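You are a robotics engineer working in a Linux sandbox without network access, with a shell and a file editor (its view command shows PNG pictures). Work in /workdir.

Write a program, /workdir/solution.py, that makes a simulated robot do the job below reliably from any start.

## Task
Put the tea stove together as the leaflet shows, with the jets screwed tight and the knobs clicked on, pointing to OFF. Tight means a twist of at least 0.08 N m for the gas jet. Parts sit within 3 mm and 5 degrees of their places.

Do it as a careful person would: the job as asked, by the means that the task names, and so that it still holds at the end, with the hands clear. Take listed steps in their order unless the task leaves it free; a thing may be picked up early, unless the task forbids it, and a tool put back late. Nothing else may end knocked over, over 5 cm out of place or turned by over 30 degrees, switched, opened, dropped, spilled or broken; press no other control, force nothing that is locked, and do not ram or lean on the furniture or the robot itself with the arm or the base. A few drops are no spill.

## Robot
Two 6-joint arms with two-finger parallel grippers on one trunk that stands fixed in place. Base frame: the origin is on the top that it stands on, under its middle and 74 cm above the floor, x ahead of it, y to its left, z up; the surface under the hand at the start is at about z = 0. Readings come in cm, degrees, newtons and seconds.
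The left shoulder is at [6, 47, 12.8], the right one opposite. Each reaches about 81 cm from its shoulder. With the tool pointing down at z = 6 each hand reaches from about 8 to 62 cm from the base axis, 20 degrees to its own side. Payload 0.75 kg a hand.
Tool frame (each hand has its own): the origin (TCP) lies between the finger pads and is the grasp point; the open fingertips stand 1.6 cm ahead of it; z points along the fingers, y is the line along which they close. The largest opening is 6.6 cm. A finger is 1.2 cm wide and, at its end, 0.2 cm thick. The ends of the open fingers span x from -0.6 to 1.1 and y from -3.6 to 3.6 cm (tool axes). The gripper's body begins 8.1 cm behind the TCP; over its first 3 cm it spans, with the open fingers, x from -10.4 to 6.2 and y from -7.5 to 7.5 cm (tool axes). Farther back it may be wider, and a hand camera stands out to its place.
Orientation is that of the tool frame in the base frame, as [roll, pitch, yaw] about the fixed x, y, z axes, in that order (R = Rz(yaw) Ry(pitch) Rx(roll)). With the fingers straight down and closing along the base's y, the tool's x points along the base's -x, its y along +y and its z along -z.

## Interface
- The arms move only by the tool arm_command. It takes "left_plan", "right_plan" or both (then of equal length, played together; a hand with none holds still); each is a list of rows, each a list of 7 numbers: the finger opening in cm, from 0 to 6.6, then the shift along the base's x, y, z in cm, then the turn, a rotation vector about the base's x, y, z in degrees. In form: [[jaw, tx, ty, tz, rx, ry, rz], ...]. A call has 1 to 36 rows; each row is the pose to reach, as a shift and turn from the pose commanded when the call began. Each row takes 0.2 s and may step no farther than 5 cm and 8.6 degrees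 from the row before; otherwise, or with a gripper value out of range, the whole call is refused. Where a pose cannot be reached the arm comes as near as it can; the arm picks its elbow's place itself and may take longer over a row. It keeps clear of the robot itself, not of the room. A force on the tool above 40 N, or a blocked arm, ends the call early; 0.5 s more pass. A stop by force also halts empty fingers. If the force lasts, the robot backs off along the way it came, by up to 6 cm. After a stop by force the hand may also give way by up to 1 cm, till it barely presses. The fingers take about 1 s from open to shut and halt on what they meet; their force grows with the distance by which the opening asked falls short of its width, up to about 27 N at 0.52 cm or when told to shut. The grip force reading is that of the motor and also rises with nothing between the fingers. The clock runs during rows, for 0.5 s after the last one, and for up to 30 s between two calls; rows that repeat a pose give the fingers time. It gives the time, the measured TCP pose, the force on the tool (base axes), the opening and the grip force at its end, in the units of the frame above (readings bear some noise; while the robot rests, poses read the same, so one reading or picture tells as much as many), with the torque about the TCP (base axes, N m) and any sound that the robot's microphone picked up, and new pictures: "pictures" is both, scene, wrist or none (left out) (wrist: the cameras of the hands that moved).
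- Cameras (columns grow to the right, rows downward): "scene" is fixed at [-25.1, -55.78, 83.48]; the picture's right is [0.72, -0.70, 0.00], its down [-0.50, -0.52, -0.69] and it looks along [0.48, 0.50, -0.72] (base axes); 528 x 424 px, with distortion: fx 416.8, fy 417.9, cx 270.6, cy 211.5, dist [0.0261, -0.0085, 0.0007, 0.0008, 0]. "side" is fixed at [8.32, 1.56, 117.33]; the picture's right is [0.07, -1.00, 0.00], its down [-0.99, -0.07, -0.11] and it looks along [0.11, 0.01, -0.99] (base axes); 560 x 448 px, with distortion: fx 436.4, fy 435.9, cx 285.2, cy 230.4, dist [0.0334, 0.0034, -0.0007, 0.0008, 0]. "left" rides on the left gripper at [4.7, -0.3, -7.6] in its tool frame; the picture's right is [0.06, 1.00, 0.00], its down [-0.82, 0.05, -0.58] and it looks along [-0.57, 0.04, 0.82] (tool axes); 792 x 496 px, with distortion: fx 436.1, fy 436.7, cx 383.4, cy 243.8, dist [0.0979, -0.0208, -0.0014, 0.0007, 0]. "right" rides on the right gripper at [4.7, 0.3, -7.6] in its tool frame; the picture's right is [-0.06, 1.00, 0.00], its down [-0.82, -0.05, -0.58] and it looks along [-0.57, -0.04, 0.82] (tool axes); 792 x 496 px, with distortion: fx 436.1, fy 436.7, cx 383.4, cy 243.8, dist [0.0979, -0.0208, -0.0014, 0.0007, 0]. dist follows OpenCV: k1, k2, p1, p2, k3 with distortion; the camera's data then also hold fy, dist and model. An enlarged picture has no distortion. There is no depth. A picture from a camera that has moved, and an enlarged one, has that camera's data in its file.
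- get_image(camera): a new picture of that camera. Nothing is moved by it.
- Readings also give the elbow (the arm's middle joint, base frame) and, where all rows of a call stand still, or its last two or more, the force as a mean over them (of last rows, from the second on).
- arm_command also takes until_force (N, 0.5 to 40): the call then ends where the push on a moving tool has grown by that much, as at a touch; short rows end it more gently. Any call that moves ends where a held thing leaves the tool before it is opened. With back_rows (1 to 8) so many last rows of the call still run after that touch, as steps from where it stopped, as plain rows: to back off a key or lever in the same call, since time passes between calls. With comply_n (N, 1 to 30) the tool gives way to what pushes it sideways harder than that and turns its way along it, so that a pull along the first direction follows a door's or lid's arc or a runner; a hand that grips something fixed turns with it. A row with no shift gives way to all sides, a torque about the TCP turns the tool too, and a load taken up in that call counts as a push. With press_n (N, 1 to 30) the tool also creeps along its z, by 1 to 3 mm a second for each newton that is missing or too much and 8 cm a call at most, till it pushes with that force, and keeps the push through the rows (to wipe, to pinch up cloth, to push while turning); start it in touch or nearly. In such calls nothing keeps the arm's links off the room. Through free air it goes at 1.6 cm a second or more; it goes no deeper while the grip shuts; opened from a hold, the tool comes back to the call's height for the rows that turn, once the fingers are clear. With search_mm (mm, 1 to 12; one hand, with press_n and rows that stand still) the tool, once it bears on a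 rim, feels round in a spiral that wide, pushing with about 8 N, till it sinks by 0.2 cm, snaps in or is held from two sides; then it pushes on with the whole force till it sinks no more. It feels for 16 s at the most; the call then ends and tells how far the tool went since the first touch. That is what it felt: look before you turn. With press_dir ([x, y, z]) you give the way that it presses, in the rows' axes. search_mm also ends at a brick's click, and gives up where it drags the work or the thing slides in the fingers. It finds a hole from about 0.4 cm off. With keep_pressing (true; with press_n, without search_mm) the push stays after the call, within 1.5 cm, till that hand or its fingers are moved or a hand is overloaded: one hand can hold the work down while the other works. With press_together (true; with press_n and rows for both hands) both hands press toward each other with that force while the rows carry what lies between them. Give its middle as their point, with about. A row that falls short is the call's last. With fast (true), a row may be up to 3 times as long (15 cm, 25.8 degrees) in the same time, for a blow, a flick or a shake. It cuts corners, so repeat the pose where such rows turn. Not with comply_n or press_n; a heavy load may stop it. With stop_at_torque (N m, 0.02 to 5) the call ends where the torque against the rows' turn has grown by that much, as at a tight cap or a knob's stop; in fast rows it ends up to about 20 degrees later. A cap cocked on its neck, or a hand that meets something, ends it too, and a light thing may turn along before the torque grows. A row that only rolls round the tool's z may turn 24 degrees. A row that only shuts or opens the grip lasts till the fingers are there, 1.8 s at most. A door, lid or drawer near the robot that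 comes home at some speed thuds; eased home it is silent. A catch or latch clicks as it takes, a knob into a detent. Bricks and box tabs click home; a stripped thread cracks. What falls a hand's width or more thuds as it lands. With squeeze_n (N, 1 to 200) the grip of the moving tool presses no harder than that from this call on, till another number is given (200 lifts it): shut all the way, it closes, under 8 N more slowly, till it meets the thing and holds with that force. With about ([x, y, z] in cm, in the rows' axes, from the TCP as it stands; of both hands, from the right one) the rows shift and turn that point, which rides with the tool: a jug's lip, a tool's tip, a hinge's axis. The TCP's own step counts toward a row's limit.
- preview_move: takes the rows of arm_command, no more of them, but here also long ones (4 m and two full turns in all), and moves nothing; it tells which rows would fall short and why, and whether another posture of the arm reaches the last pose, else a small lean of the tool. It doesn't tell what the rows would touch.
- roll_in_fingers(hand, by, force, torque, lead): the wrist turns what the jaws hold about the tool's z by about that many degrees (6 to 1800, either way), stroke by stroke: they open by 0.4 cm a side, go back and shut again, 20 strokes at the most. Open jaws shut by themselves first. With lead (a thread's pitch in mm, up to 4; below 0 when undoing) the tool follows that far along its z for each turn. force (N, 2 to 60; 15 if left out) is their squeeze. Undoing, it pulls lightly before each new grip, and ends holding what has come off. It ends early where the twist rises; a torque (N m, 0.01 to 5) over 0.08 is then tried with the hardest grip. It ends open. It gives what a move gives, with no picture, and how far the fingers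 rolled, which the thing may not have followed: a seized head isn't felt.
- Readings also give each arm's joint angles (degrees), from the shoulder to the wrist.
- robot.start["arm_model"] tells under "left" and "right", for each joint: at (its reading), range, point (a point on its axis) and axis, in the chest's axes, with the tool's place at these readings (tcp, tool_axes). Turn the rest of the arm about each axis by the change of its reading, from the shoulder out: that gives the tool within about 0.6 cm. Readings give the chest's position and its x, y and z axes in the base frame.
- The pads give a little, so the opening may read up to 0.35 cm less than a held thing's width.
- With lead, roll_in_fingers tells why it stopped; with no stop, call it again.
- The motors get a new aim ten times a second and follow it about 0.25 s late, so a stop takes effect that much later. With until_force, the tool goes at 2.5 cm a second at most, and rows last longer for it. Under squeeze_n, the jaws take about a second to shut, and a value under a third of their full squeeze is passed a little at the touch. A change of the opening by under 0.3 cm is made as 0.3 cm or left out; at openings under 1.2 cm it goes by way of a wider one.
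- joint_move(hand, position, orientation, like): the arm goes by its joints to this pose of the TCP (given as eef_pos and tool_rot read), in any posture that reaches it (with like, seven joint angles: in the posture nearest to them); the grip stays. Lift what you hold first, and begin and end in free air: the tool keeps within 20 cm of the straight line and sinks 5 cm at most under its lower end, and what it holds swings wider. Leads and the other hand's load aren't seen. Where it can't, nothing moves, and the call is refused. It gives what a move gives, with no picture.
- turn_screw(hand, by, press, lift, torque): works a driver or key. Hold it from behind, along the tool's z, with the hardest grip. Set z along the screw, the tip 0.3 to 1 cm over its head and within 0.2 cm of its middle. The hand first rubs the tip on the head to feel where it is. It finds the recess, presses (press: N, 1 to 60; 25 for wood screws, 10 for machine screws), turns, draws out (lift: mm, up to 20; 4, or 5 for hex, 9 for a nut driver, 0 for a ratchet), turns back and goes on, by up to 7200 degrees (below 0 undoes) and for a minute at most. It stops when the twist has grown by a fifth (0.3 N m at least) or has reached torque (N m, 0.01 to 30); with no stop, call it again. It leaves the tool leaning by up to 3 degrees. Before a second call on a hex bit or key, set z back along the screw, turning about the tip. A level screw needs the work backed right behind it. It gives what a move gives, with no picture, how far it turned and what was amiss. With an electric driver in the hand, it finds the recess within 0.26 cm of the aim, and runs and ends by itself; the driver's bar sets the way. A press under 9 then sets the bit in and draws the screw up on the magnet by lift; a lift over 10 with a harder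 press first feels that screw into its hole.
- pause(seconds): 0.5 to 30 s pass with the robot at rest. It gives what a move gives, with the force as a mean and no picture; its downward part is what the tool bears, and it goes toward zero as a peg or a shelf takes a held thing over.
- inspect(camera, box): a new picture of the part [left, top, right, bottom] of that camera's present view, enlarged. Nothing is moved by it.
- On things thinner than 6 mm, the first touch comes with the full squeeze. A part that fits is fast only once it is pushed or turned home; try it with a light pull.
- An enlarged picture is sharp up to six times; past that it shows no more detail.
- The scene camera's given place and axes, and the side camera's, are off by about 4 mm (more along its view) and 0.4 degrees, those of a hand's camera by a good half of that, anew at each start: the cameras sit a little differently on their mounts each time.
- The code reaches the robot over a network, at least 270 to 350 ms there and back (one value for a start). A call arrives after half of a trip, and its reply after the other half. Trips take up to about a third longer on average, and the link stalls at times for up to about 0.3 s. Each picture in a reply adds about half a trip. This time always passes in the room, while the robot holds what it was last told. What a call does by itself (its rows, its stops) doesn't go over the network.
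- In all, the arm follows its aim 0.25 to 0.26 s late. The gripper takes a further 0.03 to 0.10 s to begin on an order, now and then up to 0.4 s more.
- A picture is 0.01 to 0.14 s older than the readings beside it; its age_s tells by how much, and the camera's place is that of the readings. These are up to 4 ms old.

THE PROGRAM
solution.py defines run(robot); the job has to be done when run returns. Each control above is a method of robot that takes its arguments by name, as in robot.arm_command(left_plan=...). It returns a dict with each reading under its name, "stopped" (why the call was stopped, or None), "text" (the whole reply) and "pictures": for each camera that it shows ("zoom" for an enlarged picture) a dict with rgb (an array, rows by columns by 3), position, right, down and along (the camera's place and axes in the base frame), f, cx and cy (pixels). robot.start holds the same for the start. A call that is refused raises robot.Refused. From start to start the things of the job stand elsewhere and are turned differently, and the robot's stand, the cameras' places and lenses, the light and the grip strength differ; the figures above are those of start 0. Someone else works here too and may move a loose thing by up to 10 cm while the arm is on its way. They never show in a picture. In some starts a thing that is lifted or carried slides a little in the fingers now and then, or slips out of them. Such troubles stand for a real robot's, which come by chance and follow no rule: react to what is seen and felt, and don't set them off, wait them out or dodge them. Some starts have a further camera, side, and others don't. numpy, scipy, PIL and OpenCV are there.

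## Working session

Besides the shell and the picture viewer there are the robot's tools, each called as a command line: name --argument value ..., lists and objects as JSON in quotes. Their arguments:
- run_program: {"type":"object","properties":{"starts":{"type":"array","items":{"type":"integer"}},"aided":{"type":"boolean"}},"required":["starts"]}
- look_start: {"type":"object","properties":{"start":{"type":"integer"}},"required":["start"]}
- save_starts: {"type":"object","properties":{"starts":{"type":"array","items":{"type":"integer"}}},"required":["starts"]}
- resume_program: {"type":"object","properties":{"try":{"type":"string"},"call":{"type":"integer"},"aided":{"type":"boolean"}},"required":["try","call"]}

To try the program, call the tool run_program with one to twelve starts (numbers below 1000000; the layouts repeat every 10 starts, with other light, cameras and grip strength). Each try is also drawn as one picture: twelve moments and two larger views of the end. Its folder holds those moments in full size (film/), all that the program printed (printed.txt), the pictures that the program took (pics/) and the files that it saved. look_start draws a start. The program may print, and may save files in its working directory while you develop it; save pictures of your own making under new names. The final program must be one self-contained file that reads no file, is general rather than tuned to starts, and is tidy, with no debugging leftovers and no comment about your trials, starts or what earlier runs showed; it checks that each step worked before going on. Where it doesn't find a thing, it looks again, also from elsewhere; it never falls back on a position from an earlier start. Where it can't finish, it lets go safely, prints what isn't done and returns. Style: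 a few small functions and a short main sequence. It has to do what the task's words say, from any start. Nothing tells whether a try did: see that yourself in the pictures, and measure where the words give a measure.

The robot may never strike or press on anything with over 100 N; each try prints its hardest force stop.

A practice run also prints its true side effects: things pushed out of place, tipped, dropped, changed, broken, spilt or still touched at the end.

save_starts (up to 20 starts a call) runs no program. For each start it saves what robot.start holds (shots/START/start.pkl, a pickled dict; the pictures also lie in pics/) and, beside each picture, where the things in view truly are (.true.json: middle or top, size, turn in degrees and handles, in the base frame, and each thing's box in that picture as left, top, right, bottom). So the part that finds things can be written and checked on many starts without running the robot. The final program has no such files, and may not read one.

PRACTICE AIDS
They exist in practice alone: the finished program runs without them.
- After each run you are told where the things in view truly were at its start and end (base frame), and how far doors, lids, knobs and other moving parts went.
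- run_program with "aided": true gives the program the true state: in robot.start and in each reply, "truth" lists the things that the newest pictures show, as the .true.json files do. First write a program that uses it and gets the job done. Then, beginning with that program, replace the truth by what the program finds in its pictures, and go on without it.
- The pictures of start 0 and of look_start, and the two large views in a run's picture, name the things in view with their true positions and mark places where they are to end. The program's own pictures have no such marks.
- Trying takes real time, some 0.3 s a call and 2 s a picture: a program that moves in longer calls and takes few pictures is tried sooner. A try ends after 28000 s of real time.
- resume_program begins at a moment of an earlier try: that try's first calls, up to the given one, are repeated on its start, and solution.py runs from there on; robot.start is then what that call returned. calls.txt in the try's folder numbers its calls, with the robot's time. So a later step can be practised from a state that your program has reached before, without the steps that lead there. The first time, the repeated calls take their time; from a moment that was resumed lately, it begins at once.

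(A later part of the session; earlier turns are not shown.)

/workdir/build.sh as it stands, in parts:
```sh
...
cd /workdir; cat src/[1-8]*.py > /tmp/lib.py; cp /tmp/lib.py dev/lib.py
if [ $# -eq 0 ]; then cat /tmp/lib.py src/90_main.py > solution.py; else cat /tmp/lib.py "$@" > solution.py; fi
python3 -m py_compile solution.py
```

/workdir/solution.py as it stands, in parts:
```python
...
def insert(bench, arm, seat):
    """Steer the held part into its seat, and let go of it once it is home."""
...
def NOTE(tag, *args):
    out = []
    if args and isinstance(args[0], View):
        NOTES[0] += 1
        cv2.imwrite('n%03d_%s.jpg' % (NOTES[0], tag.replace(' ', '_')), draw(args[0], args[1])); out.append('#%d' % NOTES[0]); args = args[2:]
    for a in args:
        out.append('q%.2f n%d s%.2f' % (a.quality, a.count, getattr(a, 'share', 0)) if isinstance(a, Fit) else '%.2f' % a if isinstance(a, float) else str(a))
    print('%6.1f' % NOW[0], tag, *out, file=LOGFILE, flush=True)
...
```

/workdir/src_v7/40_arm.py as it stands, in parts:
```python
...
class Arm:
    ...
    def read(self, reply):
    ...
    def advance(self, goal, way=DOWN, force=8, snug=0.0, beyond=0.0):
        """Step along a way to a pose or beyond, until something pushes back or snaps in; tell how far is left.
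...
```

```bash
cd /workdir && cat src/40_arm.py src/50_calib.py src/60_bench.py
```

```text
# ---------------------------------------------------------------- arms

WRIST = 20  # from the wrist's axes to the tool


def rows_for(step, shift, turn):
    """How many rows a step needs, if a row may shift and turn so far."""
    return int(max(norm(step[:3]) / shift, norm(step[3:]) / turn)) + 1


class Arm:
    """One arm. Poses going in and out are true ones: the readings, corrected by calibration."""

    JOINTS = [0, 1, 3, 4, 5, 6]
    ERROR_SPREAD = np.array([4] * 6 + [.25] * 3 + [.3] * 3 + [1] * 3 + [1] * 3)

    def __init__(self, robot, name):
        self.robot, self.name, self.side = robot, name, 1 if name == "left" else -1
        start, model = robot.start, robot.start["arm_model"][name]
        self.home, self.limits, points, axes = (np.array(model[key], float)[self.JOINTS]
                                                for key in ("at", "range", "point", "axis"))
        self.points, self.axes = points + start["chest position"], axes / norm(axes, axis=1, keepdims=True)
        self.home_tool = pose(np.add(model["tcp"], start["chest position"]),
                              Rotation.from_matrix(np.array(model["tool_axes"]).T).as_rotvec(degrees=True))
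        self.shoulder, self.clockwise = self.points[1], np.sign(self.axes[5] @ self.home_tool[:3, 2])
        self.errors, self.sightings, self.mount = np.zeros(18), [], np.eye(4)
        self.read(start)
        self.mount = inv(self.chain(self.joints)[0]) @ given_camera(start["pictures"][name])
        self.jaw = min(self.opening, 6.6)
        self.aim, self.lead = self.joints.copy(), np.zeros(6)
        self.held, self.rest = None, hand_pose(self.shoulder + (21, 0, 17), 0)

    def chain(self, joints):
        """The tool's pose as the motors reckon it, its Jacobian, and where the joints are."""
        frame, axes, points = np.eye(4), [], []
        for axis, point, angle in zip(self.axes, self.points, joints - self.home):
            axes.append(frame[:3, :3] @ axis)
            points.append(moved(frame, point))
            turn = pose(turn=axis * angle)
            turn[:3, 3] = point - turn[:3, :3] @ point
            frame = frame @ turn
        tool = frame @ self.home_tool
        return tool, np.c_[np.radians(np.cross(axes, tool[:3, 3] - np.array(points))), axes].T, points

    def solve(self, tool, joints):
        """The joints near the given ones that reach a pose, and by how much they miss it."""
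        for _ in range(30):
            reached, jacobian, _ = self.chain(joints)
            miss = gap(reached, tool)
            if norm(miss) < 2e-3:
                break
            step = np.linalg.solve(jacobian.T @ jacobian + 1e-4 * np.eye(6), jacobian.T @ miss)
            joints = joints + step * min(1, 25 / (abs(step).max() + 1e-9))
        return joints, norm(miss)

    def true_poses(self, joints, errors=None):
        """Tool and camera, given the errors of joint zeros, camera mount and base."""
        e = self.errors if errors is None else errors
        tool = pose(e[12:15], e[15:]) @ self.chain(joints + e[:6])[0]
        return tool, tool @ self.mount @ pose(e[6:9], e[9:12])

    def joints_for(self, tool, near):
        joints, miss = self.solve(inv(pose(self.errors[12:15], self.errors[15:])) @ tool, near + self.errors[:6])
        return joints - self.errors[:6], miss

    def read(self, reply):
        turn = Rotation.from_euler("xyz", reply[self.name + "_tool_rot"], degrees=True).as_rotvec(degrees=True)
        rough = np.array(reply[self.name + "_joint angles"], float)[self.JOINTS]
        joints, miss = self.solve(pose(reply[self.name + "_eef_pos"], turn), rough)
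        self.joints = joints if miss < .01 and abs(joints - rough).max() < 1.5 else rough
        self.tool, self.camera = self.true_poses(self.joints)
        self.opening, self.force = reply[self.name + "_width"], np.array(reply[self.name + "_wrist_force"])
        self.reply = reply

    def play(self, joints):
        """How far each joint's aim has to lead the joint before friction lets it turn."""
        reach = 30.6 * np.sin(np.radians(joints[1] + 11)) + 30 * np.sin(np.radians(joints[1] + joints[2]))
        return np.array([.13, .1 + .013 * reach, .42, .19, .18, .03])

    def call(self, control, **arguments):
        try:
            self.read(control(**arguments))
        except self.robot.Refused as refusal:
            raise Trouble(f"a move of the {self.name} arm was refused: {refusal}") from refusal

    def sync(self):
        """State the aim outright. Moves are relative, and the robot shifts its own aim at a stop."""
        tool = self.chain(self.aim)[0]
        self.call(self.robot.joint_move, hand=self.name, position=tool[:3, 3].tolist(), like=np.insert(self.aim, 2, 0).tolist(),
                  orientation=Rotation.from_matrix(tool[:3, :3]).as_euler("xyz", degrees=True).tolist())

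    def send(self, aims, rest=0, **options):
        """One call that leads the motors' aims through these joint angles."""
        start = self.chain(self.aim)[0]
        rows = [[float(self.jaw), *map(float, gap(start, self.chain(aim)[0]))] for aim in aims]
        self.call(self.robot.arm_command, **{self.name + "_plan": rows + rows[-1:] * rest}, **options)
        self.aim = aims[-1]
        if self.reply["stopped"]:
            self.aim, self.lead = self.joints.copy(), np.zeros(6)
            if any(words in self.reply["stopped"] for words in ("passed its limit", "blocked", "left the tool")):
                raise Trouble(f"the {self.name} arm stopped: {self.reply['stopped']}")

    def follow(self, tools):
        """Go through these poses, one a row, taking up each joint's play where it turns back."""
        joints, aims = self.joints, [self.aim]
        bias = self.aim - self.joints - self.lead
        for tool in tools:
            before, (joints, miss) = joints, self.joints_for(tool, joints)
            if miss > .3 or joints[2] < 15:  # beyond the stretched arm
                joints = before
            self.lead = np.clip(self.lead + 4 * (joints - before), -self.play(joints), self.play(joints))
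            step = gap(self.chain(aims[-1])[0], self.chain(joints + bias + self.lead)[0])
            aims += list(np.linspace(aims[-1], joints + bias + self.lead, rows_for(step, 4.5, 8) + 1)[1:])
        for first in range(1, len(aims), 22):
            self.send(aims[first:first + 22])
        if "out of reach" in self.reply["text"]:
            self.aim = self.joints.copy()

    def line(self, goal, pace=1.5):
        step = gap(self.tool, goal)
        count = rows_for(step, pace, 4)
        self.follow([shifted(self.tool, step * k / count) for k in range(1, count + 1)])

    def nudge(self, goal):
        """One small step to a pose, which lets a slight error of turn be."""
        step, joints, lead, aim = gap(self.tool, goal), self.joints, self.lead, self.aim
        step[3:] -= np.clip(step[3:], -.6, .6)
        self.follow([shifted(self.tool, step)])
        turned, play = self.joints - joints, self.play(joints)
        lead = lead + self.aim - aim - turned
        self.lead = np.clip(np.where((abs(turned) > .1) & (turned * lead > 0), np.sign(turned), lead), -play, play)

    def relax(self, bearing=0.0):
        """Aim at the place where the arm is, allowing for its weight; with bearing, let it lean downwards."""
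        play = self.play(self.joints)
        self.lead = play * (0, min(bearing, 1), 0, 0, 0, 0)
        self.aim = self.joints + play * (0, bearing - 1.45, -1.1, 0, 0, 0)
        self.sync()

    @property
    def propped(self):
        """Whether something pushes the tool up harder than the joints' friction could feign."""
        return self.force[2] > 16

    def settle(self, goal, tolerance=.08):
        for move in [self.line] + [self.nudge] * 6:
            if (abs(gap(self.tool, goal)) * (1, 1, .5, .05, .05, .05)).max() < tolerance:
                break
            move(goal)
            if self.propped:
                break

    def advance(self, goal, way=DOWN, force=8, snug=0.0, beyond=0.0):
        """Step along a way to a pose or beyond, until something pushes back or snaps in; tell how far is left.

        Over the last stretch, where a part is snug in its seat, the seat steers it.
        """
        left, pushes = gap(self.tool, goal)[:3] @ way, []
        for _ in range(70):
            step = min(np.clip((left - snug) / 3, .15, .4), left + beyond)
            if step < .05:
                break
            self.nudge(shifted(self.tool, way * step) if snug and left < snug else shifted(goal, way * (step - left)))
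            left = gap(self.tool, goal)[:3] @ way
            push = -self.force @ way - (np.median(pushes[-4:]) if pushes else -self.force @ way)
            if push > force or self.propped or any(word in self.reply["text"] for word in ("snap", "out of reach")):
                self.relax(1)
                break
            if len(pushes) < 2 or push < 2 and left > snug:
                pushes.append(-self.force @ way)
        return gap(self.tool, goal)[:3] @ way

    def feel_in(self, force):
        """Feel for the hole under what is held and press it home; tell whether it snapped in."""
        self.send([self.aim], rest=5, press_n=force, search_mm=3)
        NOTE("search", [l for l in self.reply["text"].split("\n") if not l.startswith(("left", "right", "chest", "time"))], self.force)
        snapped = "snap" in self.reply["text"]
        self.relax(1)
        return snapped

    @property
    def rolled(self):
        """The last joint's angle, counted clockwise about the fingers; the arms are mirror images."""
        return self.joints[5] * self.clockwise

    def roll(self, angle, pace, **options):
        """Turn the last joint alone, by pace degrees a row; the others keep their aims, also at a stop."""
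        self.sync()
        aim, lead, goal = self.aim, self.lead, np.r_[self.aim[:5], angle * self.clockwise]
        self.send(np.linspace(aim, goal, int(abs(goal[5] - aim[5]) / pace) + 2)[1:], **options)
        self.aim, self.lead = np.r_[aim[:5], self.aim[5]], lead

    def grip(self, opening):
        self.jaw = opening
        self.send([self.aim], rest=2)

    def polar(self, tool):
        """Bearing and distance from the shoulder, height, yaw against the bearing, and lean."""
        out = tool[:2, 3] - self.shoulder[:2]
        yaw = heading(tool[:2, 1]) - 90
        lean = turn_of(inv(hand_pose((0, 0, 0), yaw)) @ tool)
        return np.r_[heading(out), norm(out), tool[2, 3], wrapped(yaw - heading(out)), lean]

    def from_polar(self, values):
        bearing, distance, height, yaw = values[:4]
        place = self.shoulder[:2] + distance * flat(0, 0, 0, bearing)[:2, 0]
        return hand_pose((*place, height), bearing + yaw) @ pose(turn=values[4:])

    def arc(self, start, end):
        """Poses that lead round the shoulder from one polar pose to another, easing in and out."""
        change = end - start
        length = norm([np.radians(change[0]) * max(start[1], end[1]), change[1], change[2]])
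        turn = max(abs(change[0] + change[3]), abs(change[3])) + norm(change[4:])
        count = int(max(length / 2.4, turn / 4.8)) + 2
        ease = np.cumsum(np.minimum(1, np.minimum(np.arange(count) + 1, count - np.arange(count)) / 3))
        return [self.from_polar(start + change * share) for share in ease / ease[-1]]

    def swing(self, goal):
        self.follow(self.arc(self.polar(self.tool), self.polar(goal)))

    def strain(self, tools):
        """How awkward each of these poses is: without end where it is out of reach or at a joint's limit."""
        across, along = tools[..., :3, 1], tools[..., :3, 2]
        wrist = tools[..., :3, 3] - WRIST * along - self.shoulder
        span, out = norm(wrist, axis=-1), norm(wrist[..., :2], axis=-1)
        outward = wrist * (1, 1, 0) / out[..., None]
        slope = (np.arctan2(wrist[..., 2], out) - np.arccos(np.minimum(span / 60.6, 1)))[..., None]
        forearm = outward * np.cos(slope) - DOWN * np.sin(slope)
        hinge = np.cross(forearm, along)
        bend = (hinge * np.cross(outward, DOWN)).sum(axis=-1)
        roll = np.degrees(np.arccos(np.clip((hinge * across).sum(axis=-1) / (norm(hinge, axis=-1) + 1e-9), -1, 1)))
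        able = (span < 60.1) & (out > 13) & (bend > .2) & ((forearm * along).sum(axis=-1) > -.5) & (roll < 160)
        return np.where(able, (roll / 110) ** 2 + 7 / (60.6 - span) + (16 / out) ** 4 + 2 * (1 - bend) ** 2, np.inf)

    def aimed(self, target, yaw, lean, distance):
        """The pose in which the camera looks at a target from a distance, with yaw against the bearing."""
        tool = hand_pose((0, 0, 0), heading(target[:2] - self.shoulder[:2]) + yaw, lean)
        return shifted(tool, target - moved(tool @ self.mount, np.array([0, -.22, 1]) * distance))

    def look(self, rest=1):
        self.send([self.aim], rest=rest, pictures="wrist")
        return View(self.reply["pictures"][self.name], self.camera).without([(fingers(self.opening), self.tool)], 5)

    def learn(self, stove, fit):
        """Refit the arm's errors, given one more fit of the stove made about the tool's pose."""
        camera = stove @ inv(fit.pose) @ self.camera
        spread = 4 * inv(fit.weight) + np.diag([.04] * 3 + [.08] * 3) ** 2
        self.sightings.append((self.joints, camera, np.linalg.cholesky(inv(spread)).T))

        def misses(errors):
            rows = [errors / self.ERROR_SPREAD]
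            for joints, seen, whiten in self.sightings:
                tool, expected = self.true_poses(joints, errors)
                off = inv(tool) @ seen @ inv(expected) @ tool
                rows.append(whiten @ np.r_[off[:3, 3], turn_of(off)])
            return np.concatenate(rows)

        self.errors = least_squares(misses, self.errors, loss="soft_l1", f_scale=2, x_scale=self.ERROR_SPREAD,
                                    diff_step=None, ftol=1e-4).x
        self.shoulder = moved(pose(self.errors[12:15], self.errors[15:]), self.points[1])
        self.read(self.reply)




def sight_stove(arm, view, stove, doubt):
    """Fit the stove in a hand's view; doubt is how many degrees the hand may be off."""
    spread = np.array([.3] * 3 + [1] * 3) * doubt
    if doubt < 1:
        return Fit(view, STOVE, stove, spread, (12, 8, 5, 3, 2), arm.tool)
    fits = []
    for turn in (0, 3, -3, 6, -6):
        guess = slid(view, STOVE, shifted(stove, np.r_[0, 0, 0, 0, 0, turn]), 70)[1]
        fits.append(Fit(view, STOVE, guess, spread, (20, 14, 9, 6, 4, 3, 2), arm.tool))
        if fits[-1].quality > .8:
            break
    return max(fits, key=lambda fit: fit.quality)


def calibrate(arm, stove):
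    """Learn the arm's errors from views of the stove in many postures."""
    for side, yaw, lean, distance in ((3, 0, 0, 33), (3, 70, 0, 28), (3, 0, 35, 42), (7, -70, 0, 28), (7, -50, 25, 24),
                                      (7, 0, -15, 25), (7, 50, 25, 24), (9, 0, 0, 18)):
        goal = arm.aimed(moved(stove, (0, side * arm.side, TOP)), yaw, lean, distance)
        inward = (arm.shoulder - goal[:3, 3]) * (1, 1, 0)
        drawn = [shifted(goal, inward * share) for share in np.arange(0, .4, .03)]
        arm.swing(drawn[np.isfinite(arm.strain(np.array(drawn))).argmax()])
        fit = sight_stove(arm, arm.look(), stove, 5 if len(arm.sightings) < 3 else 1.5)
        if fit.quality > .65 and fit.count > 100:
            arm.learn(stove, fit)
    if len(arm.sightings) < 5:
        raise Trouble(f"the {arm.name} hand cannot see the stove well enough")


# ---------------------------------------------------------------- the bench

def lacking(parts):
    """The kinds of which the stove has more than are among these parts."""
    return [kind for kind in KINDS if sum(part.kind is kind for part in parts) < 1 + (kind in PAIRS)]


class Bench:
    """The arms, and what is known of the table: the stove, the loose parts and the seated ones."""

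    def __init__(self, arms, stove):
        self.arms, self.stove, self.loose, self.seated = arms, stove, [], []
        self.mishaps = []  # the tool poses in which the present step went wrong
        self.upset = set()  # kinds of part that may have fallen over, or onto the stove

    def mark_seated(self, part, seat):
        self.seated.append(Part(part.kind, seat))
        self.loose = [other for other in self.loose if other is not part and other.kind in lacking(self.seated)]
        self.upset &= set(lacking(self.seated))

    def nearest_arm(self, point):
        return min(self.arms, key=lambda arm: norm(arm.shoulder - point))

    def note(self, view):
        """Take in the loose parts that a view shows. Of two in one place, the better seen one stays."""
        view = view.without([(part.kind.shape, part.pose) for part in self.seated])
        found = spot_parts(view.without([(STOVE_BODY, self.stove)]), lacking(self.seated), 0, self.upset)
        found += [part for part in spot_parts(view, self.upset, TOP + .25, self.upset)
                  if (abs(moved(inv(self.stove), part.middle)[:2]) < (10, 17)).all()]
        for new in found:
            rivals = [old for old in self.loose if norm(old.middle - new.middle) < 2.2]
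            least = .8 if new.middle[0] > self.stove[0, 3] + 19 else .6  # the leaflet shows pictures of parts
            if new.kind is not SUPPORT and any(old.kind is SUPPORT and apart(old.pose, new.pose) < 7.5 for old in self.loose):
                continue
            if new.quality > max([least] + [old.quality for old in rivals]) and new.middle[0] < self.stove[0, 3] + 27:
                self.loose = [old for old in self.loose if old not in rivals] + [new]


class Room:
    """Tells how far points are from the things on the table, each taken as a set of upright columns."""

    CELL, CORNER = .3, np.array([-20, -80])

    def __init__(self, bench, but=None):
        x, y = np.float32(np.mgrid[:360, :534] * self.CELL + self.CORNER[:, None, None])
        columns = [(0, 0, 6, 5.3), (-1, 0, 99, 3.4)]
        for arm in bench.arms:
            columns += [(*arm.shoulder[:2], 9, 11.3), (*arm.shoulder[:2], 17, 7)]
        for part in bench.loose + bench.seated:
            if part is but:
                continue
            if tilt_of(part.pose) > 45:
                columns.append((*part.middle * (1, 1, 2), part.kind.bulk[0][3] + .5))
            else:
                columns += [(*moved(part.pose, column[:3]), column[3]) for column in part.kind.bulk]
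        local = abs(moved(inv(bench.stove), np.dstack([x, y, 0 * x])))
        self.levels = {TOP + .1: np.float32(np.maximum(local[..., 0] - 10.2, local[..., 1] - 17.1))}
        for u, v, top, radius in columns:
            level = np.ceil(top * 2 - .3) / 2
            self.levels[level] = np.minimum(self.levels.get(level, 99), np.hypot(x - float(u), y - float(v)) - radius)
        self.middle, self.mishaps = bench.stove[1, 3], bench.mishaps
        self.leaflet = max([bench.stove[0, 3] + 19] + [part.middle[0] + 2.5 for part in bench.loose
                                                       if abs(part.middle[1] - self.middle) < 20])

    def clearance(self, frames, points):
        """The least distance to anything, for each pose of a set of points."""
        x, y, z = np.float32(np.moveaxis(frames[:, :3, :3] @ points.T + frames[:, :3, 3:], 1, 0))
        cells = tuple(np.clip((values - start) / self.CELL + .5, 0, last).astype(int)
                      for values, start, last in zip((x, y), self.CORNER, (359, 533)))
        least = np.minimum(70 - abs(y), np.maximum(self.leaflet + .3 * z - x, abs(y - self.middle) - 36))
        for top, distances in self.levels.items():
            least = np.minimum(least, np.maximum(distances[cells], z - top))
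        return least.min(axis=1)


def effort(arm, room, tools, opening, lift=3):
    """How awkward it is for an arm to come down to each of these poses."""
    cost = np.full(tools.shape[:-2], np.inf)
    able = (abs(tools[..., 2, 1]) < .12) & (tools[..., 2, 2] < -.62)
    low, above, high = (arm.strain(raised(tools[able], height)) for height in (0, lift, 3 * lift))
    cost[able] = np.maximum(low, above) + np.minimum(high, 6) / 2
    able = np.isfinite(cost)
    fingertips, body = (room.clearance(tools[able], points) for points in hand_points(opening))
    cost[able] += (4 * (1 - tools[able][:, 2, 2] ** 2) + 15 * np.exp(-3 * fingertips)
                   + np.where(body > .2, 80 * np.exp(-1.6 * body), np.inf))
    for tool in room.mishaps:
        cost[able] += 6 * np.exp(-norm((tools[able] - tool) * (1, 1, 1, .2), axis=(1, 2)) ** 2)
    return cost


def free_places(room, kind, sideways):
    """Poses on the table in which a part could be set down for a new grip: upright, and if asked on its side too."""
    spots = np.array([flat(x, y) for x in range(13, 54, 4) for y in range(-44, 45, 4)])
    rests = [flat(0, 0, 0, yaw) for yaw in range(0, 360 // kind.turns, 45)]
    if sideways and kind.tipped:
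        rests += [flat(0, 0, 0, yaw) @ kind.tipped[0] for yaw in range(0, 360, 45)]
    places = (spots[:, None] @ rests).reshape(-1, 4, 4)
    return places[room.clearance(places, kind.hull) > 1.6]


def plan(bench, part, seat):
    """The first move on the easiest way of a part to its seat: the arm, its grasp, and where the part goes."""
    kind, room = part.kind, Room(bench, part)
    places = np.array([part.pose, seat, *free_places(room, kind, kind is JET or tilt_of(part.pose) > 45)])
    holds = kind.spins @ np.array(kind.seating + kind.carrying)[:, None]
    costs = np.array([[effort(arm, room, places[:, None] @ hold, kind.opening(hold[0])) for hold in holds]
                      for arm in bench.arms]).swapaxes(1, 2)
    costs[:, 1] = [seat_effort(arm, room, kind, seat, holds) for arm in bench.arms]
    costs[:, 1, len(kind.seating):] = np.inf
    best = costs.min(axis=3)
    to_go = np.where(np.arange(len(places)) == 1, 0, np.inf)
    for _ in range(3):
        onward = (best + to_go[:, None]).min(axis=1)
        to_go[2:] = np.minimum(to_go, (best + onward[:, None]).min(axis=(0, 2)) + 5)[2:]
    total = best[:, :1] + best + to_go[:, None] + .03 * norm(places[:, :3, 3] - part.middle, axis=1)[:, None]
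    arm, place, grasp = np.unravel_index(total.argmin(), total.shape)
    if not np.isfinite(total.min()):
        raise Trouble(f"the {kind.name} is out of reach")
    return bench.arms[arm], holds[grasp, costs[arm, 0, grasp].argmin()], seat if place == 1 else places[place]


def seat_effort(arm, room, kind, seat, holds):
    """The effort of each hold for putting a part into its seat, where only the fingers come close to things."""
    if kind is PAN:
        return np.maximum(*(effort(arm, room, seat @ flat(-back, 0) @ holds, kind.opening()) for back in (1, kind.entry + 1)))
    wobble = (19 * norm(holds[..., :2, 2], axis=-1)) ** 2 if kind is JET else 0  # a leaning wrist levers at the thread
    return effort(arm, room, raised(seat @ holds, 1), kind.opening(), 2) + wobble


def travel(bench, arm, goal):
    """Rise as far as needed, go across, if need be by way of the middle of the arm's range, and come down."""
    for other in bench.arms:
        if other is not arm and apart(other.tool, other.rest) > 5 and goal is not arm.rest:
            travel(bench, other, other.rest)
    room, points = Room(bench), np.vstack(hand_points(max(arm.jaw, arm.opening)))
    if arm.held:
        points = np.vstack([points, moved(arm.held.pose, arm.held.kind.hull)])
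    start, end = arm.polar(arm.tool), arm.polar(goal)
    inward = [np.r_[np.clip(values[0] * -arm.side, -10, 60) * -arm.side, np.clip(values[1], 30, 42), values[2:]]
              for values in (start, end)]
    options = []
    for stops in ([start, end], [start, *inward, end]):
        for height in np.arange(min(start[2], end[2]), 36, 1.5):
            lifted = [np.r_[stop[:2], max(stop[2], height), stop[3:]] for stop in stops]
            options.append((height + 3 * len(stops), lifted))
    best, path = np.inf, None
    for cost, stops in sorted(options, key=lambda option: option[0]):
        if cost < best:
            tools = np.array([tool for a, b in zip(stops, stops[1:]) for tool in arm.arc(a, b)])
            cost += 25 * max(0, 2.2 - room.clearance(tools, points).min()) + 40 * np.isinf(arm.strain(tools)).mean() ** .3
            if cost < best:
                best, path = cost, tools
    if path[0, 2, 3] > arm.tool[2, 3] + 1:
        arm.line(raised(arm.tool, path[0, 2, 3] - arm.tool[2, 3]))
    arm.follow(path)
    arm.sync()
    arm.line(goal)


def look_at(bench, arm, target, distance):
    """A view of a point from the easiest place at that distance."""
    room = Room(bench)
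    tools = np.array([arm.aimed(target, yaw, lean, distance) for yaw in range(-120, 121, 20) for lean in range(-45, 31, 15)])
    sight = moved(arm.mount, np.linspace((0, 0, 0), np.array([0, -.22, 1]) * (distance - 3.5), 20))
    cost = (effort(arm, room, tools, 6.6, 0) + 6 * np.exp(-room.clearance(tools, sight))
            + 6 * (1 + (tools @ arm.mount)[:, 2, 2]) + 9 * np.exp(-room.clearance(tools, hand_points(6.6)[0]) / 2))
    arm.jaw = 6.6
    travel(bench, arm, tools[cost.argmin()])
    return arm.look()


def survey(bench, distance, offset=0):
    """Look all over the table; an offset gives other views."""
    for arm in bench.arms:
        for x, y in ((20, 51), (33, 57), (50, 53), (48, 33), (52, 10), (35, 42), (27, 26), (17, 39), (7, 33), (9, 18), (17, 4)):
            bench.note(look_at(bench, arm, np.array([x + offset, (y - offset) * arm.side, 0.]), distance))
```

```bash
cd /workdir && cat src/70_skills.py; sed -n '/STATE 12$/,$p' runs/054_start70/notes.txt | cut -c1-260 | head -50
```

```text
# ---------------------------------------------------------------- handling parts

TWIST = .085   # N m, that a jet has to withstand
JET_HELD = 1.2  # a narrower grip has lost the jet
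THREAD = 900   # a jet that sticks before it has turned so far is not home


def look_again(bench, part, distance):
    """The part as it lies now, seen from a distance at its old place; or another of its kind, or None."""
    view = look_at(bench, bench.nearest_arm(part.middle), part.middle, distance)
    bench.loose = [other for other in bench.loose if other is not part]
    known = list(bench.loose)
    bench.note(view)
    fresh = [new for new in bench.loose if new.kind is part.kind and all(norm(new.middle - old.middle) > 2.2 for old in known)]
    if fresh:
        return min(fresh, key=lambda new: norm(new.middle - part.middle))
    fit = fit_again(view, part)
    NOTE("again", view, [(part.kind.shape, fit.pose)], fit, gap(part.pose, fit.pose))
    if fit.quality > .7 and fit.share > .6:
        bench.loose.append(Part(part.kind, fit.pose, fit.quality))
        return bench.loose[-1]
    return None


def locate(bench, kind, seat):
    """The loose part of a kind that is nearest to a seat, as seen just now."""
    surveys = [(27, 0), (40, -3), (32, 3)]
    for _ in range(8):
        known = [part for part in bench.loose if part.kind is kind]
        if known:
            old = min(known, key=lambda part: abs(part.middle[1] - 3 * seat[1, 3] + 2 * bench.stove[1, 3]) - 60 * part.quality)
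            near = 20 + 1.5 * kind.bulk[0][3]
            if part := look_again(bench, old, near):
                return part
            bench.upset.add(kind)
            if (part := look_again(bench, old, 36)) and (part := look_again(bench, part, near + 5)):
                return part
        elif surveys:
            bench.upset.add(kind)
            survey(bench, *surveys.pop())
    print(f"No {kind.name} was found.")
    return None


def pick(bench, arm, part, grasp):
    """Take a part from where it rests; tell whether that was done, or a close look calls for another grasp."""
    kind = part.kind
    arm.jaw = kind.opening(grasp)
    travel(bench, arm, raised(part.pose @ grasp, 3.2))
    view = arm.look()
    fit = fit_again(view, part)
    NOTE("pick", view, [(kind.shape, fit.pose)], fit, gap(part.pose, fit.pose))
    if fit.quality < .55:
        raise Trouble(f"the {kind.name} is not where it was")
    part.pose, expected = fit.pose, part.pose
    if norm(gap(expected, part.pose)[3:]) > 45:
        return False
    goal = part.pose @ grasp
    arm.settle(raised(goal, 2.2))
    if arm.advance(goal) > .4:
        raise Trouble(f"the fingers met something on the way to the {kind.name}")
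    arm.grip(0)
    NOTE("gripped", arm.opening, gap(arm.tool, goal))
    if not -.5 < arm.opening - kind.span(grasp) < .25:
        raise Trouble(f"the fingers missed the {kind.name}")
    bench.loose.remove(part)
    arm.held = Part(kind, inv(arm.tool) @ part.pose)
    depth, side, _ = moved(inv(bench.stove @ SLOT) @ part.pose, (kind.entry, 0, 0))
    if kind is PAN and 0 < depth < kind.entry + 1 and abs(side) < 1:  # it has to come out of its slot first
        arm.line(shifted(arm.tool, -(depth + 1) * part.pose[:3, 0]), .4)
    arm.line(raised(arm.tool, 2), .5)
    return True


def measure_held(arm, view):
    """Find how the held part sits in the fingers."""
    shape, pads = arm.held.kind.shape, arm.tool @ pose((.3, 0, 1))
    guess = arm.tool @ arm.held.pose
    fit = closest(Fit(view, shape, start, (.4, .2, .4, 1, 2, 3), reaches, pads)
                  for start, reaches in ((guess, WIDE), (guess, NARROW), (slid(view, shape, guess, 20)[1], NARROW)))
    if fit.quality < .7:
        guesses = [slid(view, shape, pads @ pose(turn=(0, turn, 0)) @ inv(pads) @ guess, 60)[1] for turn in range(-24, 25, 8)]
        fit = max([fit] + [Fit(view, shape, guess, (.6, .2, .6, 2, 8, 5), (20, 14, 9, 5, 3, 2), pads) for guess in guesses],
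                  key=lambda fit: fit.quality)
    NOTE("held", view, [(shape, fit.pose)], fit, gap(arm.held.pose, inv(arm.tool) @ fit.pose))
    if fit.quality > .45:
        arm.held.pose = inv(arm.tool) @ fit.pose


def seat_in_view(bench, arm, view, seat, hiding):
    """Where a seat lies, as the stove shows in this view."""
    view = view.without(hiding + [(part.kind.shape, part.pose) for part in bench.seated], 6)
    fit = sight_stove(arm, view, bench.stove, .8)
    NOTE("stove", view, [(STOVE, fit.pose)], fit, gap(seat, fit.pose @ inv(bench.stove) @ seat))
    return fit.pose @ inv(bench.stove) @ seat if fit.quality > .5 else seat


def release(bench, arm):
    """Open the fingers and lift them clear; tell what they held."""
    part, arm.held = arm.held and Part(arm.held.kind, arm.tool @ arm.held.pose), None
    bench.loose += [part] if part else []
    arm.grip(min(arm.opening + 1.5, 6.6))
    arm.line(raised(arm.tool, 3.5), .6)
    return part


def set_down(bench, arm, place):
    """Put the held part on the table."""
    kind = arm.held.kind
    tools = place @ kind.spins @ inv(arm.held.pose)
    place = place @ kind.spins[effort(arm, Room(bench), tools, arm.opening + 1.5).argmin()]
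    travel(bench, arm, raised(place @ inv(arm.held.pose), 3))
    measure_held(arm, arm.look())
    goal = place @ inv(arm.held.pose)
    arm.settle(raised(goal, 1.5))
    left = arm.advance(goal, force=4, snug=.3, beyond=.5)
    NOTE("set down", left)
    return release(bench, arm)


def insert(bench, arm, seat):
    """Steer the held part into its seat, and let go of it once it is home."""
    kind, room = arm.held.kind, Room(bench)
    way = seat[:3, 0] if kind is PAN else DOWN
    costs = seat_effort(arm, room, kind, seat, kind.spins @ inv(arm.held.pose))
    seat, start, taken = seat @ kind.spins[costs.argmin()], kind.entry + .9, arm.held.pose
    travel(bench, arm, raised(shifted(seat, -way * start), 3) @ inv(arm.held.pose))
    for _ in range(4):
        for above in (1.2, 0):
            view = arm.look()
            measure_held(arm, view)
            slide = norm(gap(taken, arm.held.pose) / (.6, .6, .6, 6, 6, 6))
            if slide > 1 and seat_effort(arm, room, kind, seat, inv(arm.held.pose)[None])[0] > costs.min() + 10:
                raise Trouble(f"the {kind.name} slid in the fingers")
            goal = seat_in_view(bench, arm, view, seat, [(kind.shape, arm.tool @ arm.held.pose)]) @ inv(arm.held.pose)
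            arm.settle(raised(shifted(goal, -way * start), above))
        if bring_home(arm, goal, way):
            return release(bench, arm)
        arm.line(shifted(arm.tool, way * (gap(arm.tool, goal)[:3] @ way - start)), .4)
        arm.line(raised(shifted(goal, -way * start), 1.5), .6)
    raise Trouble(f"the {kind.name} does not go into its seat")


def bring_home(arm, goal, way):
    """Screw on, click on, slide in or lower the held part, as its kind needs; tell whether it got there."""
    kind = arm.held.kind
    if kind is JET:
        return arm.advance(goal, way, 4, kind.entry - .15, 1) < .5 and screw_in(arm, goal @ arm.held.pose)
    if kind is KNOB:
        arm.advance(goal, way, 4, kind.entry - .15, 1)
        return arm.feel_in(28)
    if kind is PAN:
        return arm.advance(goal, way, 7, .4, 1) < .4
    if .15 < arm.advance(raised(goal, .1), way, 7) < kind.entry + .2:
        arm.feel_in(4)
    if arm.tool[2, 3] > goal[2, 3] + .3:
        return False
    arm.settle(raised(goal, .08))
    NOTE("lowered", gap(arm.tool, goal))
    return True


def stroke(arm):
    """Turn the jet clockwise as far as the wrist goes; tell whether it withstood the twist twice in one place."""
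    stop = -np.inf
    arm.relax(1.3)
    while arm.rolled < 150 and arm.opening > JET_HELD:
        arm.roll(155, 12, stop_at_torque=TWIST)
        NOTE("  twist", arm.rolled, arm.opening, bool(arm.reply["stopped"]))
        if arm.reply["stopped"] and arm.rolled - stop < 35 and arm.opening > JET_HELD:
            return True
        stop = arm.rolled
    return False


def regrip(arm, centred):
    """Let go of the jet on its stud, roll the wrist back, and take hold again."""
    def centre(height=0):
        arm.settle(raised(centred, height) @ flat(0, 0, 0, heading((inv(centred) @ arm.tool)[:, 0])), .14)

    height = 0 if arm.opening > JET_HELD else 2.5
    if height:  # the jet has slid out sideways and is beside the fingers
        arm.line(raised(arm.tool, height), .5)
    arm.grip(3)
    centre(height)
    arm.roll(-155, 22)
    centre(height)
    centre()
    arm.grip(0)
    NOTE("  shut", gap(arm.tool, centred)[:3], arm.opening)


def screw_in(arm, seat):
    """Turn the held jet in strokes of the wrist till it is tight; tell whether its thread took."""
    centred = shifted(arm.tool, moved(seat, (0, 0, .85)) - moved(arm.tool, (0, 0, FINGERTIP)))
    turned, misses = 0, 0
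    for _ in range(14):
        before, firm = arm.rolled, False
        with suppress(Trouble):
            firm = stroke(arm)
        turned += arm.rolled - before
        NOTE("stroke", arm.rolled - before, firm, gap(arm.tool, centred)[:3], arm.opening)
        if firm and turned > THREAD:
            return True
        with suppress(Trouble):
            regrip(arm, centred)
        misses = 0 if arm.opening > JET_HELD else misses + 1
        if misses > 1:
            break
        if turned > 2 * THREAD and not misses:
            with suppress(Trouble):  # it spins freely on the stud, or it is home and the fingers slip: a pull tells
                arm.line(raised(arm.tool, 3), .4)
            return arm.opening < JET_HELD
    raise Trouble("the gas jet came off its stud")


def is_seated(bench, arm, part, seat):
    """Look whether a part sits in its seat; if not, note where it is."""
    kind = part.kind
    shape, target, spread = kind.shape, part.middle, (.4, .4, .3, 4, 4, 6)
    if kind is PAN:  # only its front shows, and the slot keeps it level
        shape, target, spread = shape[1:], moved(seat, (-1, 0, 2)), (.4, .4, .05, .5, .5, 6)
    for distance in (15, 20):
        view = look_at(bench, arm, target, distance + 1.5 * kind.bulk[0][3])
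        seen = seat_in_view(bench, arm, view, seat, [(shape, part.pose)])
        fit = closest(Fit(view, shape, guess, spread, reaches, flat(*target))
                      for guess, reaches in ((seen, NARROW), (part.pose, WIDE)))
        off = inv(seen) @ fit.pose
        NOTE("check", view, [(shape, fit.pose)], fit, np.r_[off[:3, 3], turn_of(off)])
        turned = abs(wrapped(heading(off[:, 0]), 360 / kind.turns)) * (kind.turns <= 4)
        if fit.quality > .5 and (abs(off[:3, 3]) < (.3, .3, .35)).all() and turned < 4 and tilt_of(off) < 5:
            return True
    part.pose = fit.pose
    return False


def free_hand(bench, arm):
    """After trouble, let go safely: what is still held goes on the table, what is lost is noted for a search."""
    with suppress(Trouble):
        if arm.held and arm.opening > .3:
            places = free_places(Room(bench), arm.held.kind, tilt_of(arm.tool @ arm.held.pose) > 45)
            costs = effort(arm, Room(bench), places @ inv(arm.held.pose), arm.opening + 1.5)
            set_down(bench, arm, places[(costs + .1 * norm(places[:, :3, 3] - arm.tool[:3, 3], axis=1)).argmin()])
    if arm.held and arm.opening <= .3:
        arm.held.pose = inv(arm.tool) @ flat(*arm.tool[:2, 3])
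    with suppress(Trouble):
        if arm.held or arm.jaw < 6.6:
            release(bench, arm)


def install(bench, kind, seat):
    """Bring a part of a kind into its seat, by way of the table where it needs a new grip; tell whether it is there."""
    part, bench.mishaps = None, []
    for _ in range(12):
        try:
            part = part or locate(bench, kind, seat)
            if not part:
                break
            arm, grasp, place = plan(bench, part, seat)
            NOTE("plan", kind.name, arm.name, part.middle, arm.polar(part.pose @ grasp), "seat" if place is seat else place[:3, 3])
            if not pick(bench, arm, part, grasp):
                continue
            part = insert(bench, arm, seat) if place is seat else set_down(bench, arm, place)
            if place is seat and (kind is JET or is_seated(bench, arm, part, seat)):
                bench.mark_seated(part, seat)
                return True
        except Trouble as trouble:
            print(f"Trying again, as {trouble}.")
            NOTE("RETRY", trouble)
            part = None
            bench.upset.add(kind)
            for arm in bench.arms:
                bench.mishaps.append(arm.tool)
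                free_hand(bench, arm)
    return False
1989.9 STATE 12
1998.8 seen #162 0.6s spill pan 14.5,-3.3,1.1 t0 q0.94
1998.8 plan spill pan right [14.49 -3.29  1.07] [  84.39   44.57    2.12 -100.75    0.3    15.16    0.04] [ 13. -20.   0.]
2010.7 pick #163 q0.86 n72 s0.36 [-0.   -0.2   0.29  0.01 -0.02 -0.48]
2029.3   adv [ 0.05 -0.03 -0.05 -0.73  0.02 -0.46] 1.85:6 1.42:4 1.01:4 0.54:4 0.38:3 0.26:5 0.21:6 0.17:8 0.12:8 0.10:8 0.08:6 0.08:5 0.08:6 0.07:10 0.07:10 0.07:9 0.05:9
2031.1 gripped 1.10 [-0.61  0.28  0.46  0.09 -0.04 -0.41]
2045.6 held #164 q0.76 n11 s0.03 [ -1.41  -1.46  -1.74   0.04 -26.51   0.09]
2057.4   adv [-0.03 -0.08 -1.08 -0.27  0.35 -0.1 ] 1.23:9 1.07:18 1.08:2
2057.4 set down 1.08
2061.1 plan spill pan right [ 13.03 -16.76   2.41] [ 74.19  25.82   3.59  15.91   0.35 -15.27  -0.05] seat
2069.5 pick #165 q0.46 n126 s0.68 [-1.23 -0.53 -0.17  0.03  0.13  1.14]
2069.5 RETRY the spill pan is not where it was
2079.9 seen #166 1.4s spill pan 11.7,-16.7,1.1 t0 q0.85
2079.9 plan spill pan right [ 11.66 -16.68   1.13] [ 77.13  25.58   2.36  13.25   0.02 -14.55  -0.  ] seat
2088.2 pick #167 q0.96 n106 s0.60 [ 0.04  0.03  0.17 -0.11 -0.19 -0.27]
2098.7   adv [-0.04 -0.13 -0.04 -0.23 -0.15 -0.15] 1.76:5 1.50:5 1.08:6 0.68:5 0.43:5 0.15:1 0.09:2 0.04:-2
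2100.5 gripped 1.10 [-0.01 -0.14 -0.02 -0.34 -0.15 -0.16]
2118.6 held #168 q0.89 n40 s0.20 [ 0.07 -0.05 -0.15  0.49  0.82  0.25]
2118.6 stove #169 q0.00 n0 s0.00 [ 0. -0.  0.  0.  0.  0.]
2121.5 held #170 q0.92 n39 s0.20 [-0.03 -0.    0.    0.28 -0.85 -0.15]
2121.5 stove #171 q1.00 n13 s0.02 [ 0.03  0.    0.11  0.18 -0.17 -0.05]
2156.6   adv [ 0.08  0.11 -0.01 -0.12 -1.38  0.42] 9.53:0 9.21:1 8.90:1 8.43:1 7.88:-0 7.39:1 7.03:1 6.75:0 6.29:1 5.84:2 5.34:2 4.84:1 4.32:0 4.04:2 3.58:2 3.13:3 2.73:3 2.42:2 1.96:3 1.60:3 1.41:-0 1.42:0 0.91:-0 0.38:2 0.30:4 0.20:3 0.18:4 0.06:4 0.04:6 0.0
2168.0 stove #172 q0.76 n207 s0.23 [ 0.1   0.03  0.03 -0.07  0.22  0.39]
2168.0 check #173 q0.79 n90 s1.00 [-0.14 -0.15  0.04 -0.14  1.43 -0.25]
2168.0 STATE 13
2187.6 stove #174 q0.80 n80 s0.13 [ 0.04  0.04  0.01 -0.03 -0.06  0.02]
2187.6 check #175 q0.67 n313 s0.94 [-0.02 -0.1   0.12 -0.39  0.21  0.34]
2203.4 stove #176 q1.00 n83 s0.13 [-0.01 -0.06  0.04  0.09  0.16  0.03]
2203.4 check #177 q0.77 n312 s0.93 [-0.04  0.01  0.02 -0.4  -0.34 -0.62]
```

```bash
cd /workdir && cat > final.py <<'EOF'
"""Assemble the delivered solution.py from src/, without the development notes."""
import glob, re
parts = []
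for path in sorted(glob.glob("src/*.py")):
    text = "".join(l for l in open(path) if not re.match(r"\s*NOTE\(", l))
    parts.append(text.strip("\n"))
text = "\n\n\n".join(parts) + "\n"
text = text.replace("    left = arm.advance(goal, force=4, snug=.3, beyond=.5)\n", "    arm.advance(goal, force=4, snug=.3, beyond=.5)\n")
open("solution.py", "w").write(text)
EOF
python3 - <<'EOF'
import sys; sys.path.insert(0,'/tmp')
def sub(path, old, new):
    t=open(path).read(); assert t.count(old)==1,(path,old,t.count(old)); open(path,'w').write(t.replace(old,new))
sub('src/40_arm.py','''x_scale=self.ERROR_SPREAD,
                                    diff_step=None, ftol=1e-4).x''','''x_scale=self.ERROR_SPREAD, ftol=1e-4).x''')
t=open('src/50_calib.py').read()
open('src/50_calib.py','w').write("\n\n# ---------------------------------------------------------------- calibration\n\n"+t.lstrip("\n"))
EOF
python3 final.py && python3 -m py_compile solution.py && (python3 -m pyflakes solution.py 2>&1 | head); grep -n "NOTE" solution.py; awk 'length>120{print FILENAME":"FNR": "length}' solution.py | wc -l; awk 'length>120{print FNR": "length": "$0}' solution.py; wc -l solution.py
```

```text
python3.13: No module named pyflakes
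25
184: 128:         return np.vstack([(0, 0, 0)] + [lathe((r, 0), (r, top), at=(x, y), sides=int(3 * r + 4)) for x, y, top, r in self.bulk])
224: 121:     return Kind(name, shape, [(0, 0, top, radius)], cue, 24, 2 * radius, entry, grasps((0, 0, hold), depth, (0, 12, 24)),
234: 125:              (lathe((r - .08, .8), (r, .88), (r, 1.9), (r - .1, 2)), "brass", True), *rings((1.31, 2), (1.18, 0), (1.58, 0))]
239: 123:     shape = [(lathe((1, 0), (1.14, .6), sides=16), "dark", True), (lathe((r, .6), (r, 1.5), (r - .45, 1.8)), "dark", True)]
246: 121:            [inv(rest) @ tool for rest in (np.eye(4), tipped(.8, 2.3)[1]) for tool in grasps((0, 0, 1.25), .6, (48, -42))]
256: 131:                [(0, 0, .8, 7)] + [(r * x, r * y, 6.6, .6) for r in (3.8, 5.1, 6.4) for x, y in ((1, 0), (0, 1), (-1, 0), (0, -1))],
259: 131: KNOB = Kind("gas knob", [(lathe((1.67, 0), (1.67, 1.2)), "red", True), (box((-1.62, 1.62), (-.57, .57), (1.2, 2.58)), "red", True),
263: 130: PAN = Kind("spill pan", [(box((0, 9.05), (-3.29, 3.29), (0, 1.8)), "any", True), (box((-.31, 0), (-4, 4), (0, 2.6)), "any", True),
385: 125:             smooth = cv2.GaussianBlur(self.rgb @ np.float32(contrast if any(contrast) else CONTRASTS["light"]), (0, 0), blur)
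541: 132:         ranked = sorted((slid(view, kind.shape, flat(*spot[:2], level) @ rest, reach) for rest in rests), key=lambda pair: -pair[0])
542: 132:         return closest(fit_resting(view, kind, guess, NARROW, level) for _, frame in ranked[:3] for guess in both_ways(kind, frame))
559: 123:         return [closest(fit_resting(view, kind, guess, reaches, level) for reaches in (NARROW, WIDE)) for guess in guesses]
577: 122:     """The parts of these kinds that rest on a level surface in plain sight; those of upset kinds may have fallen over."""
687: 128:         self.call(self.robot.joint_move, hand=self.name, position=tool[:3, 3].tolist(), like=np.insert(self.aim, 2, 0).tolist(),
855: 123:         self.errors = least_squares(misses, self.errors, loss="soft_l1", f_scale=2, x_scale=self.ERROR_SPREAD, ftol=1e-4).x
923: 126:             if new.kind is not SUPPORT and any(old.kind is SUPPORT and apart(old.pose, new.pose) < 7.5 for old in self.loose):
1015: 126:         return np.maximum(*(effort(arm, room, seat @ flat(-back, 0) @ holds, kind.opening()) for back in (1, kind.entry + 1)))
1040: 122:             cost += 25 * max(0, 2.2 - room.clearance(tools, points).min()) + 40 * np.isinf(arm.strain(tools)).mean() ** .3
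1053: 125:     tools = np.array([arm.aimed(target, yaw, lean, distance) for yaw in range(-120, 121, 20) for lean in range(-45, 31, 15)])
1065: 128:         for x, y in ((20, 51), (33, 57), (50, 53), (48, 33), (52, 10), (35, 42), (27, 26), (17, 39), (7, 33), (9, 18), (17, 4)):
1082: 127:     fresh = [new for new in bench.loose if new.kind is part.kind and all(norm(new.middle - old.middle) > 2.2 for old in known)]
1098: 127:             old = min(known, key=lambda part: abs(part.middle[1] - 3 * seat[1, 3] + 2 * bench.stove[1, 3]) - 60 * part.quality)
1147: 126:         guesses = [slid(view, shape, pads @ pose(turn=(0, turn, 0)) @ inv(pads) @ guess, 60)[1] for turn in range(-24, 25, 8)]
1148: 124:         fit = max([fit] + [Fit(view, shape, guess, (.6, .2, .6, 2, 8, 5), (20, 14, 9, 5, 3, 2), pads) for guess in guesses],
1338: 124:                                       (CAPS, BURNERS, 9.12, 0), (SUPPORT, BURNERS, TOP, 45), (KNOB, SPINDLES, TOP + .1, 0)):
1405 solution.py
```

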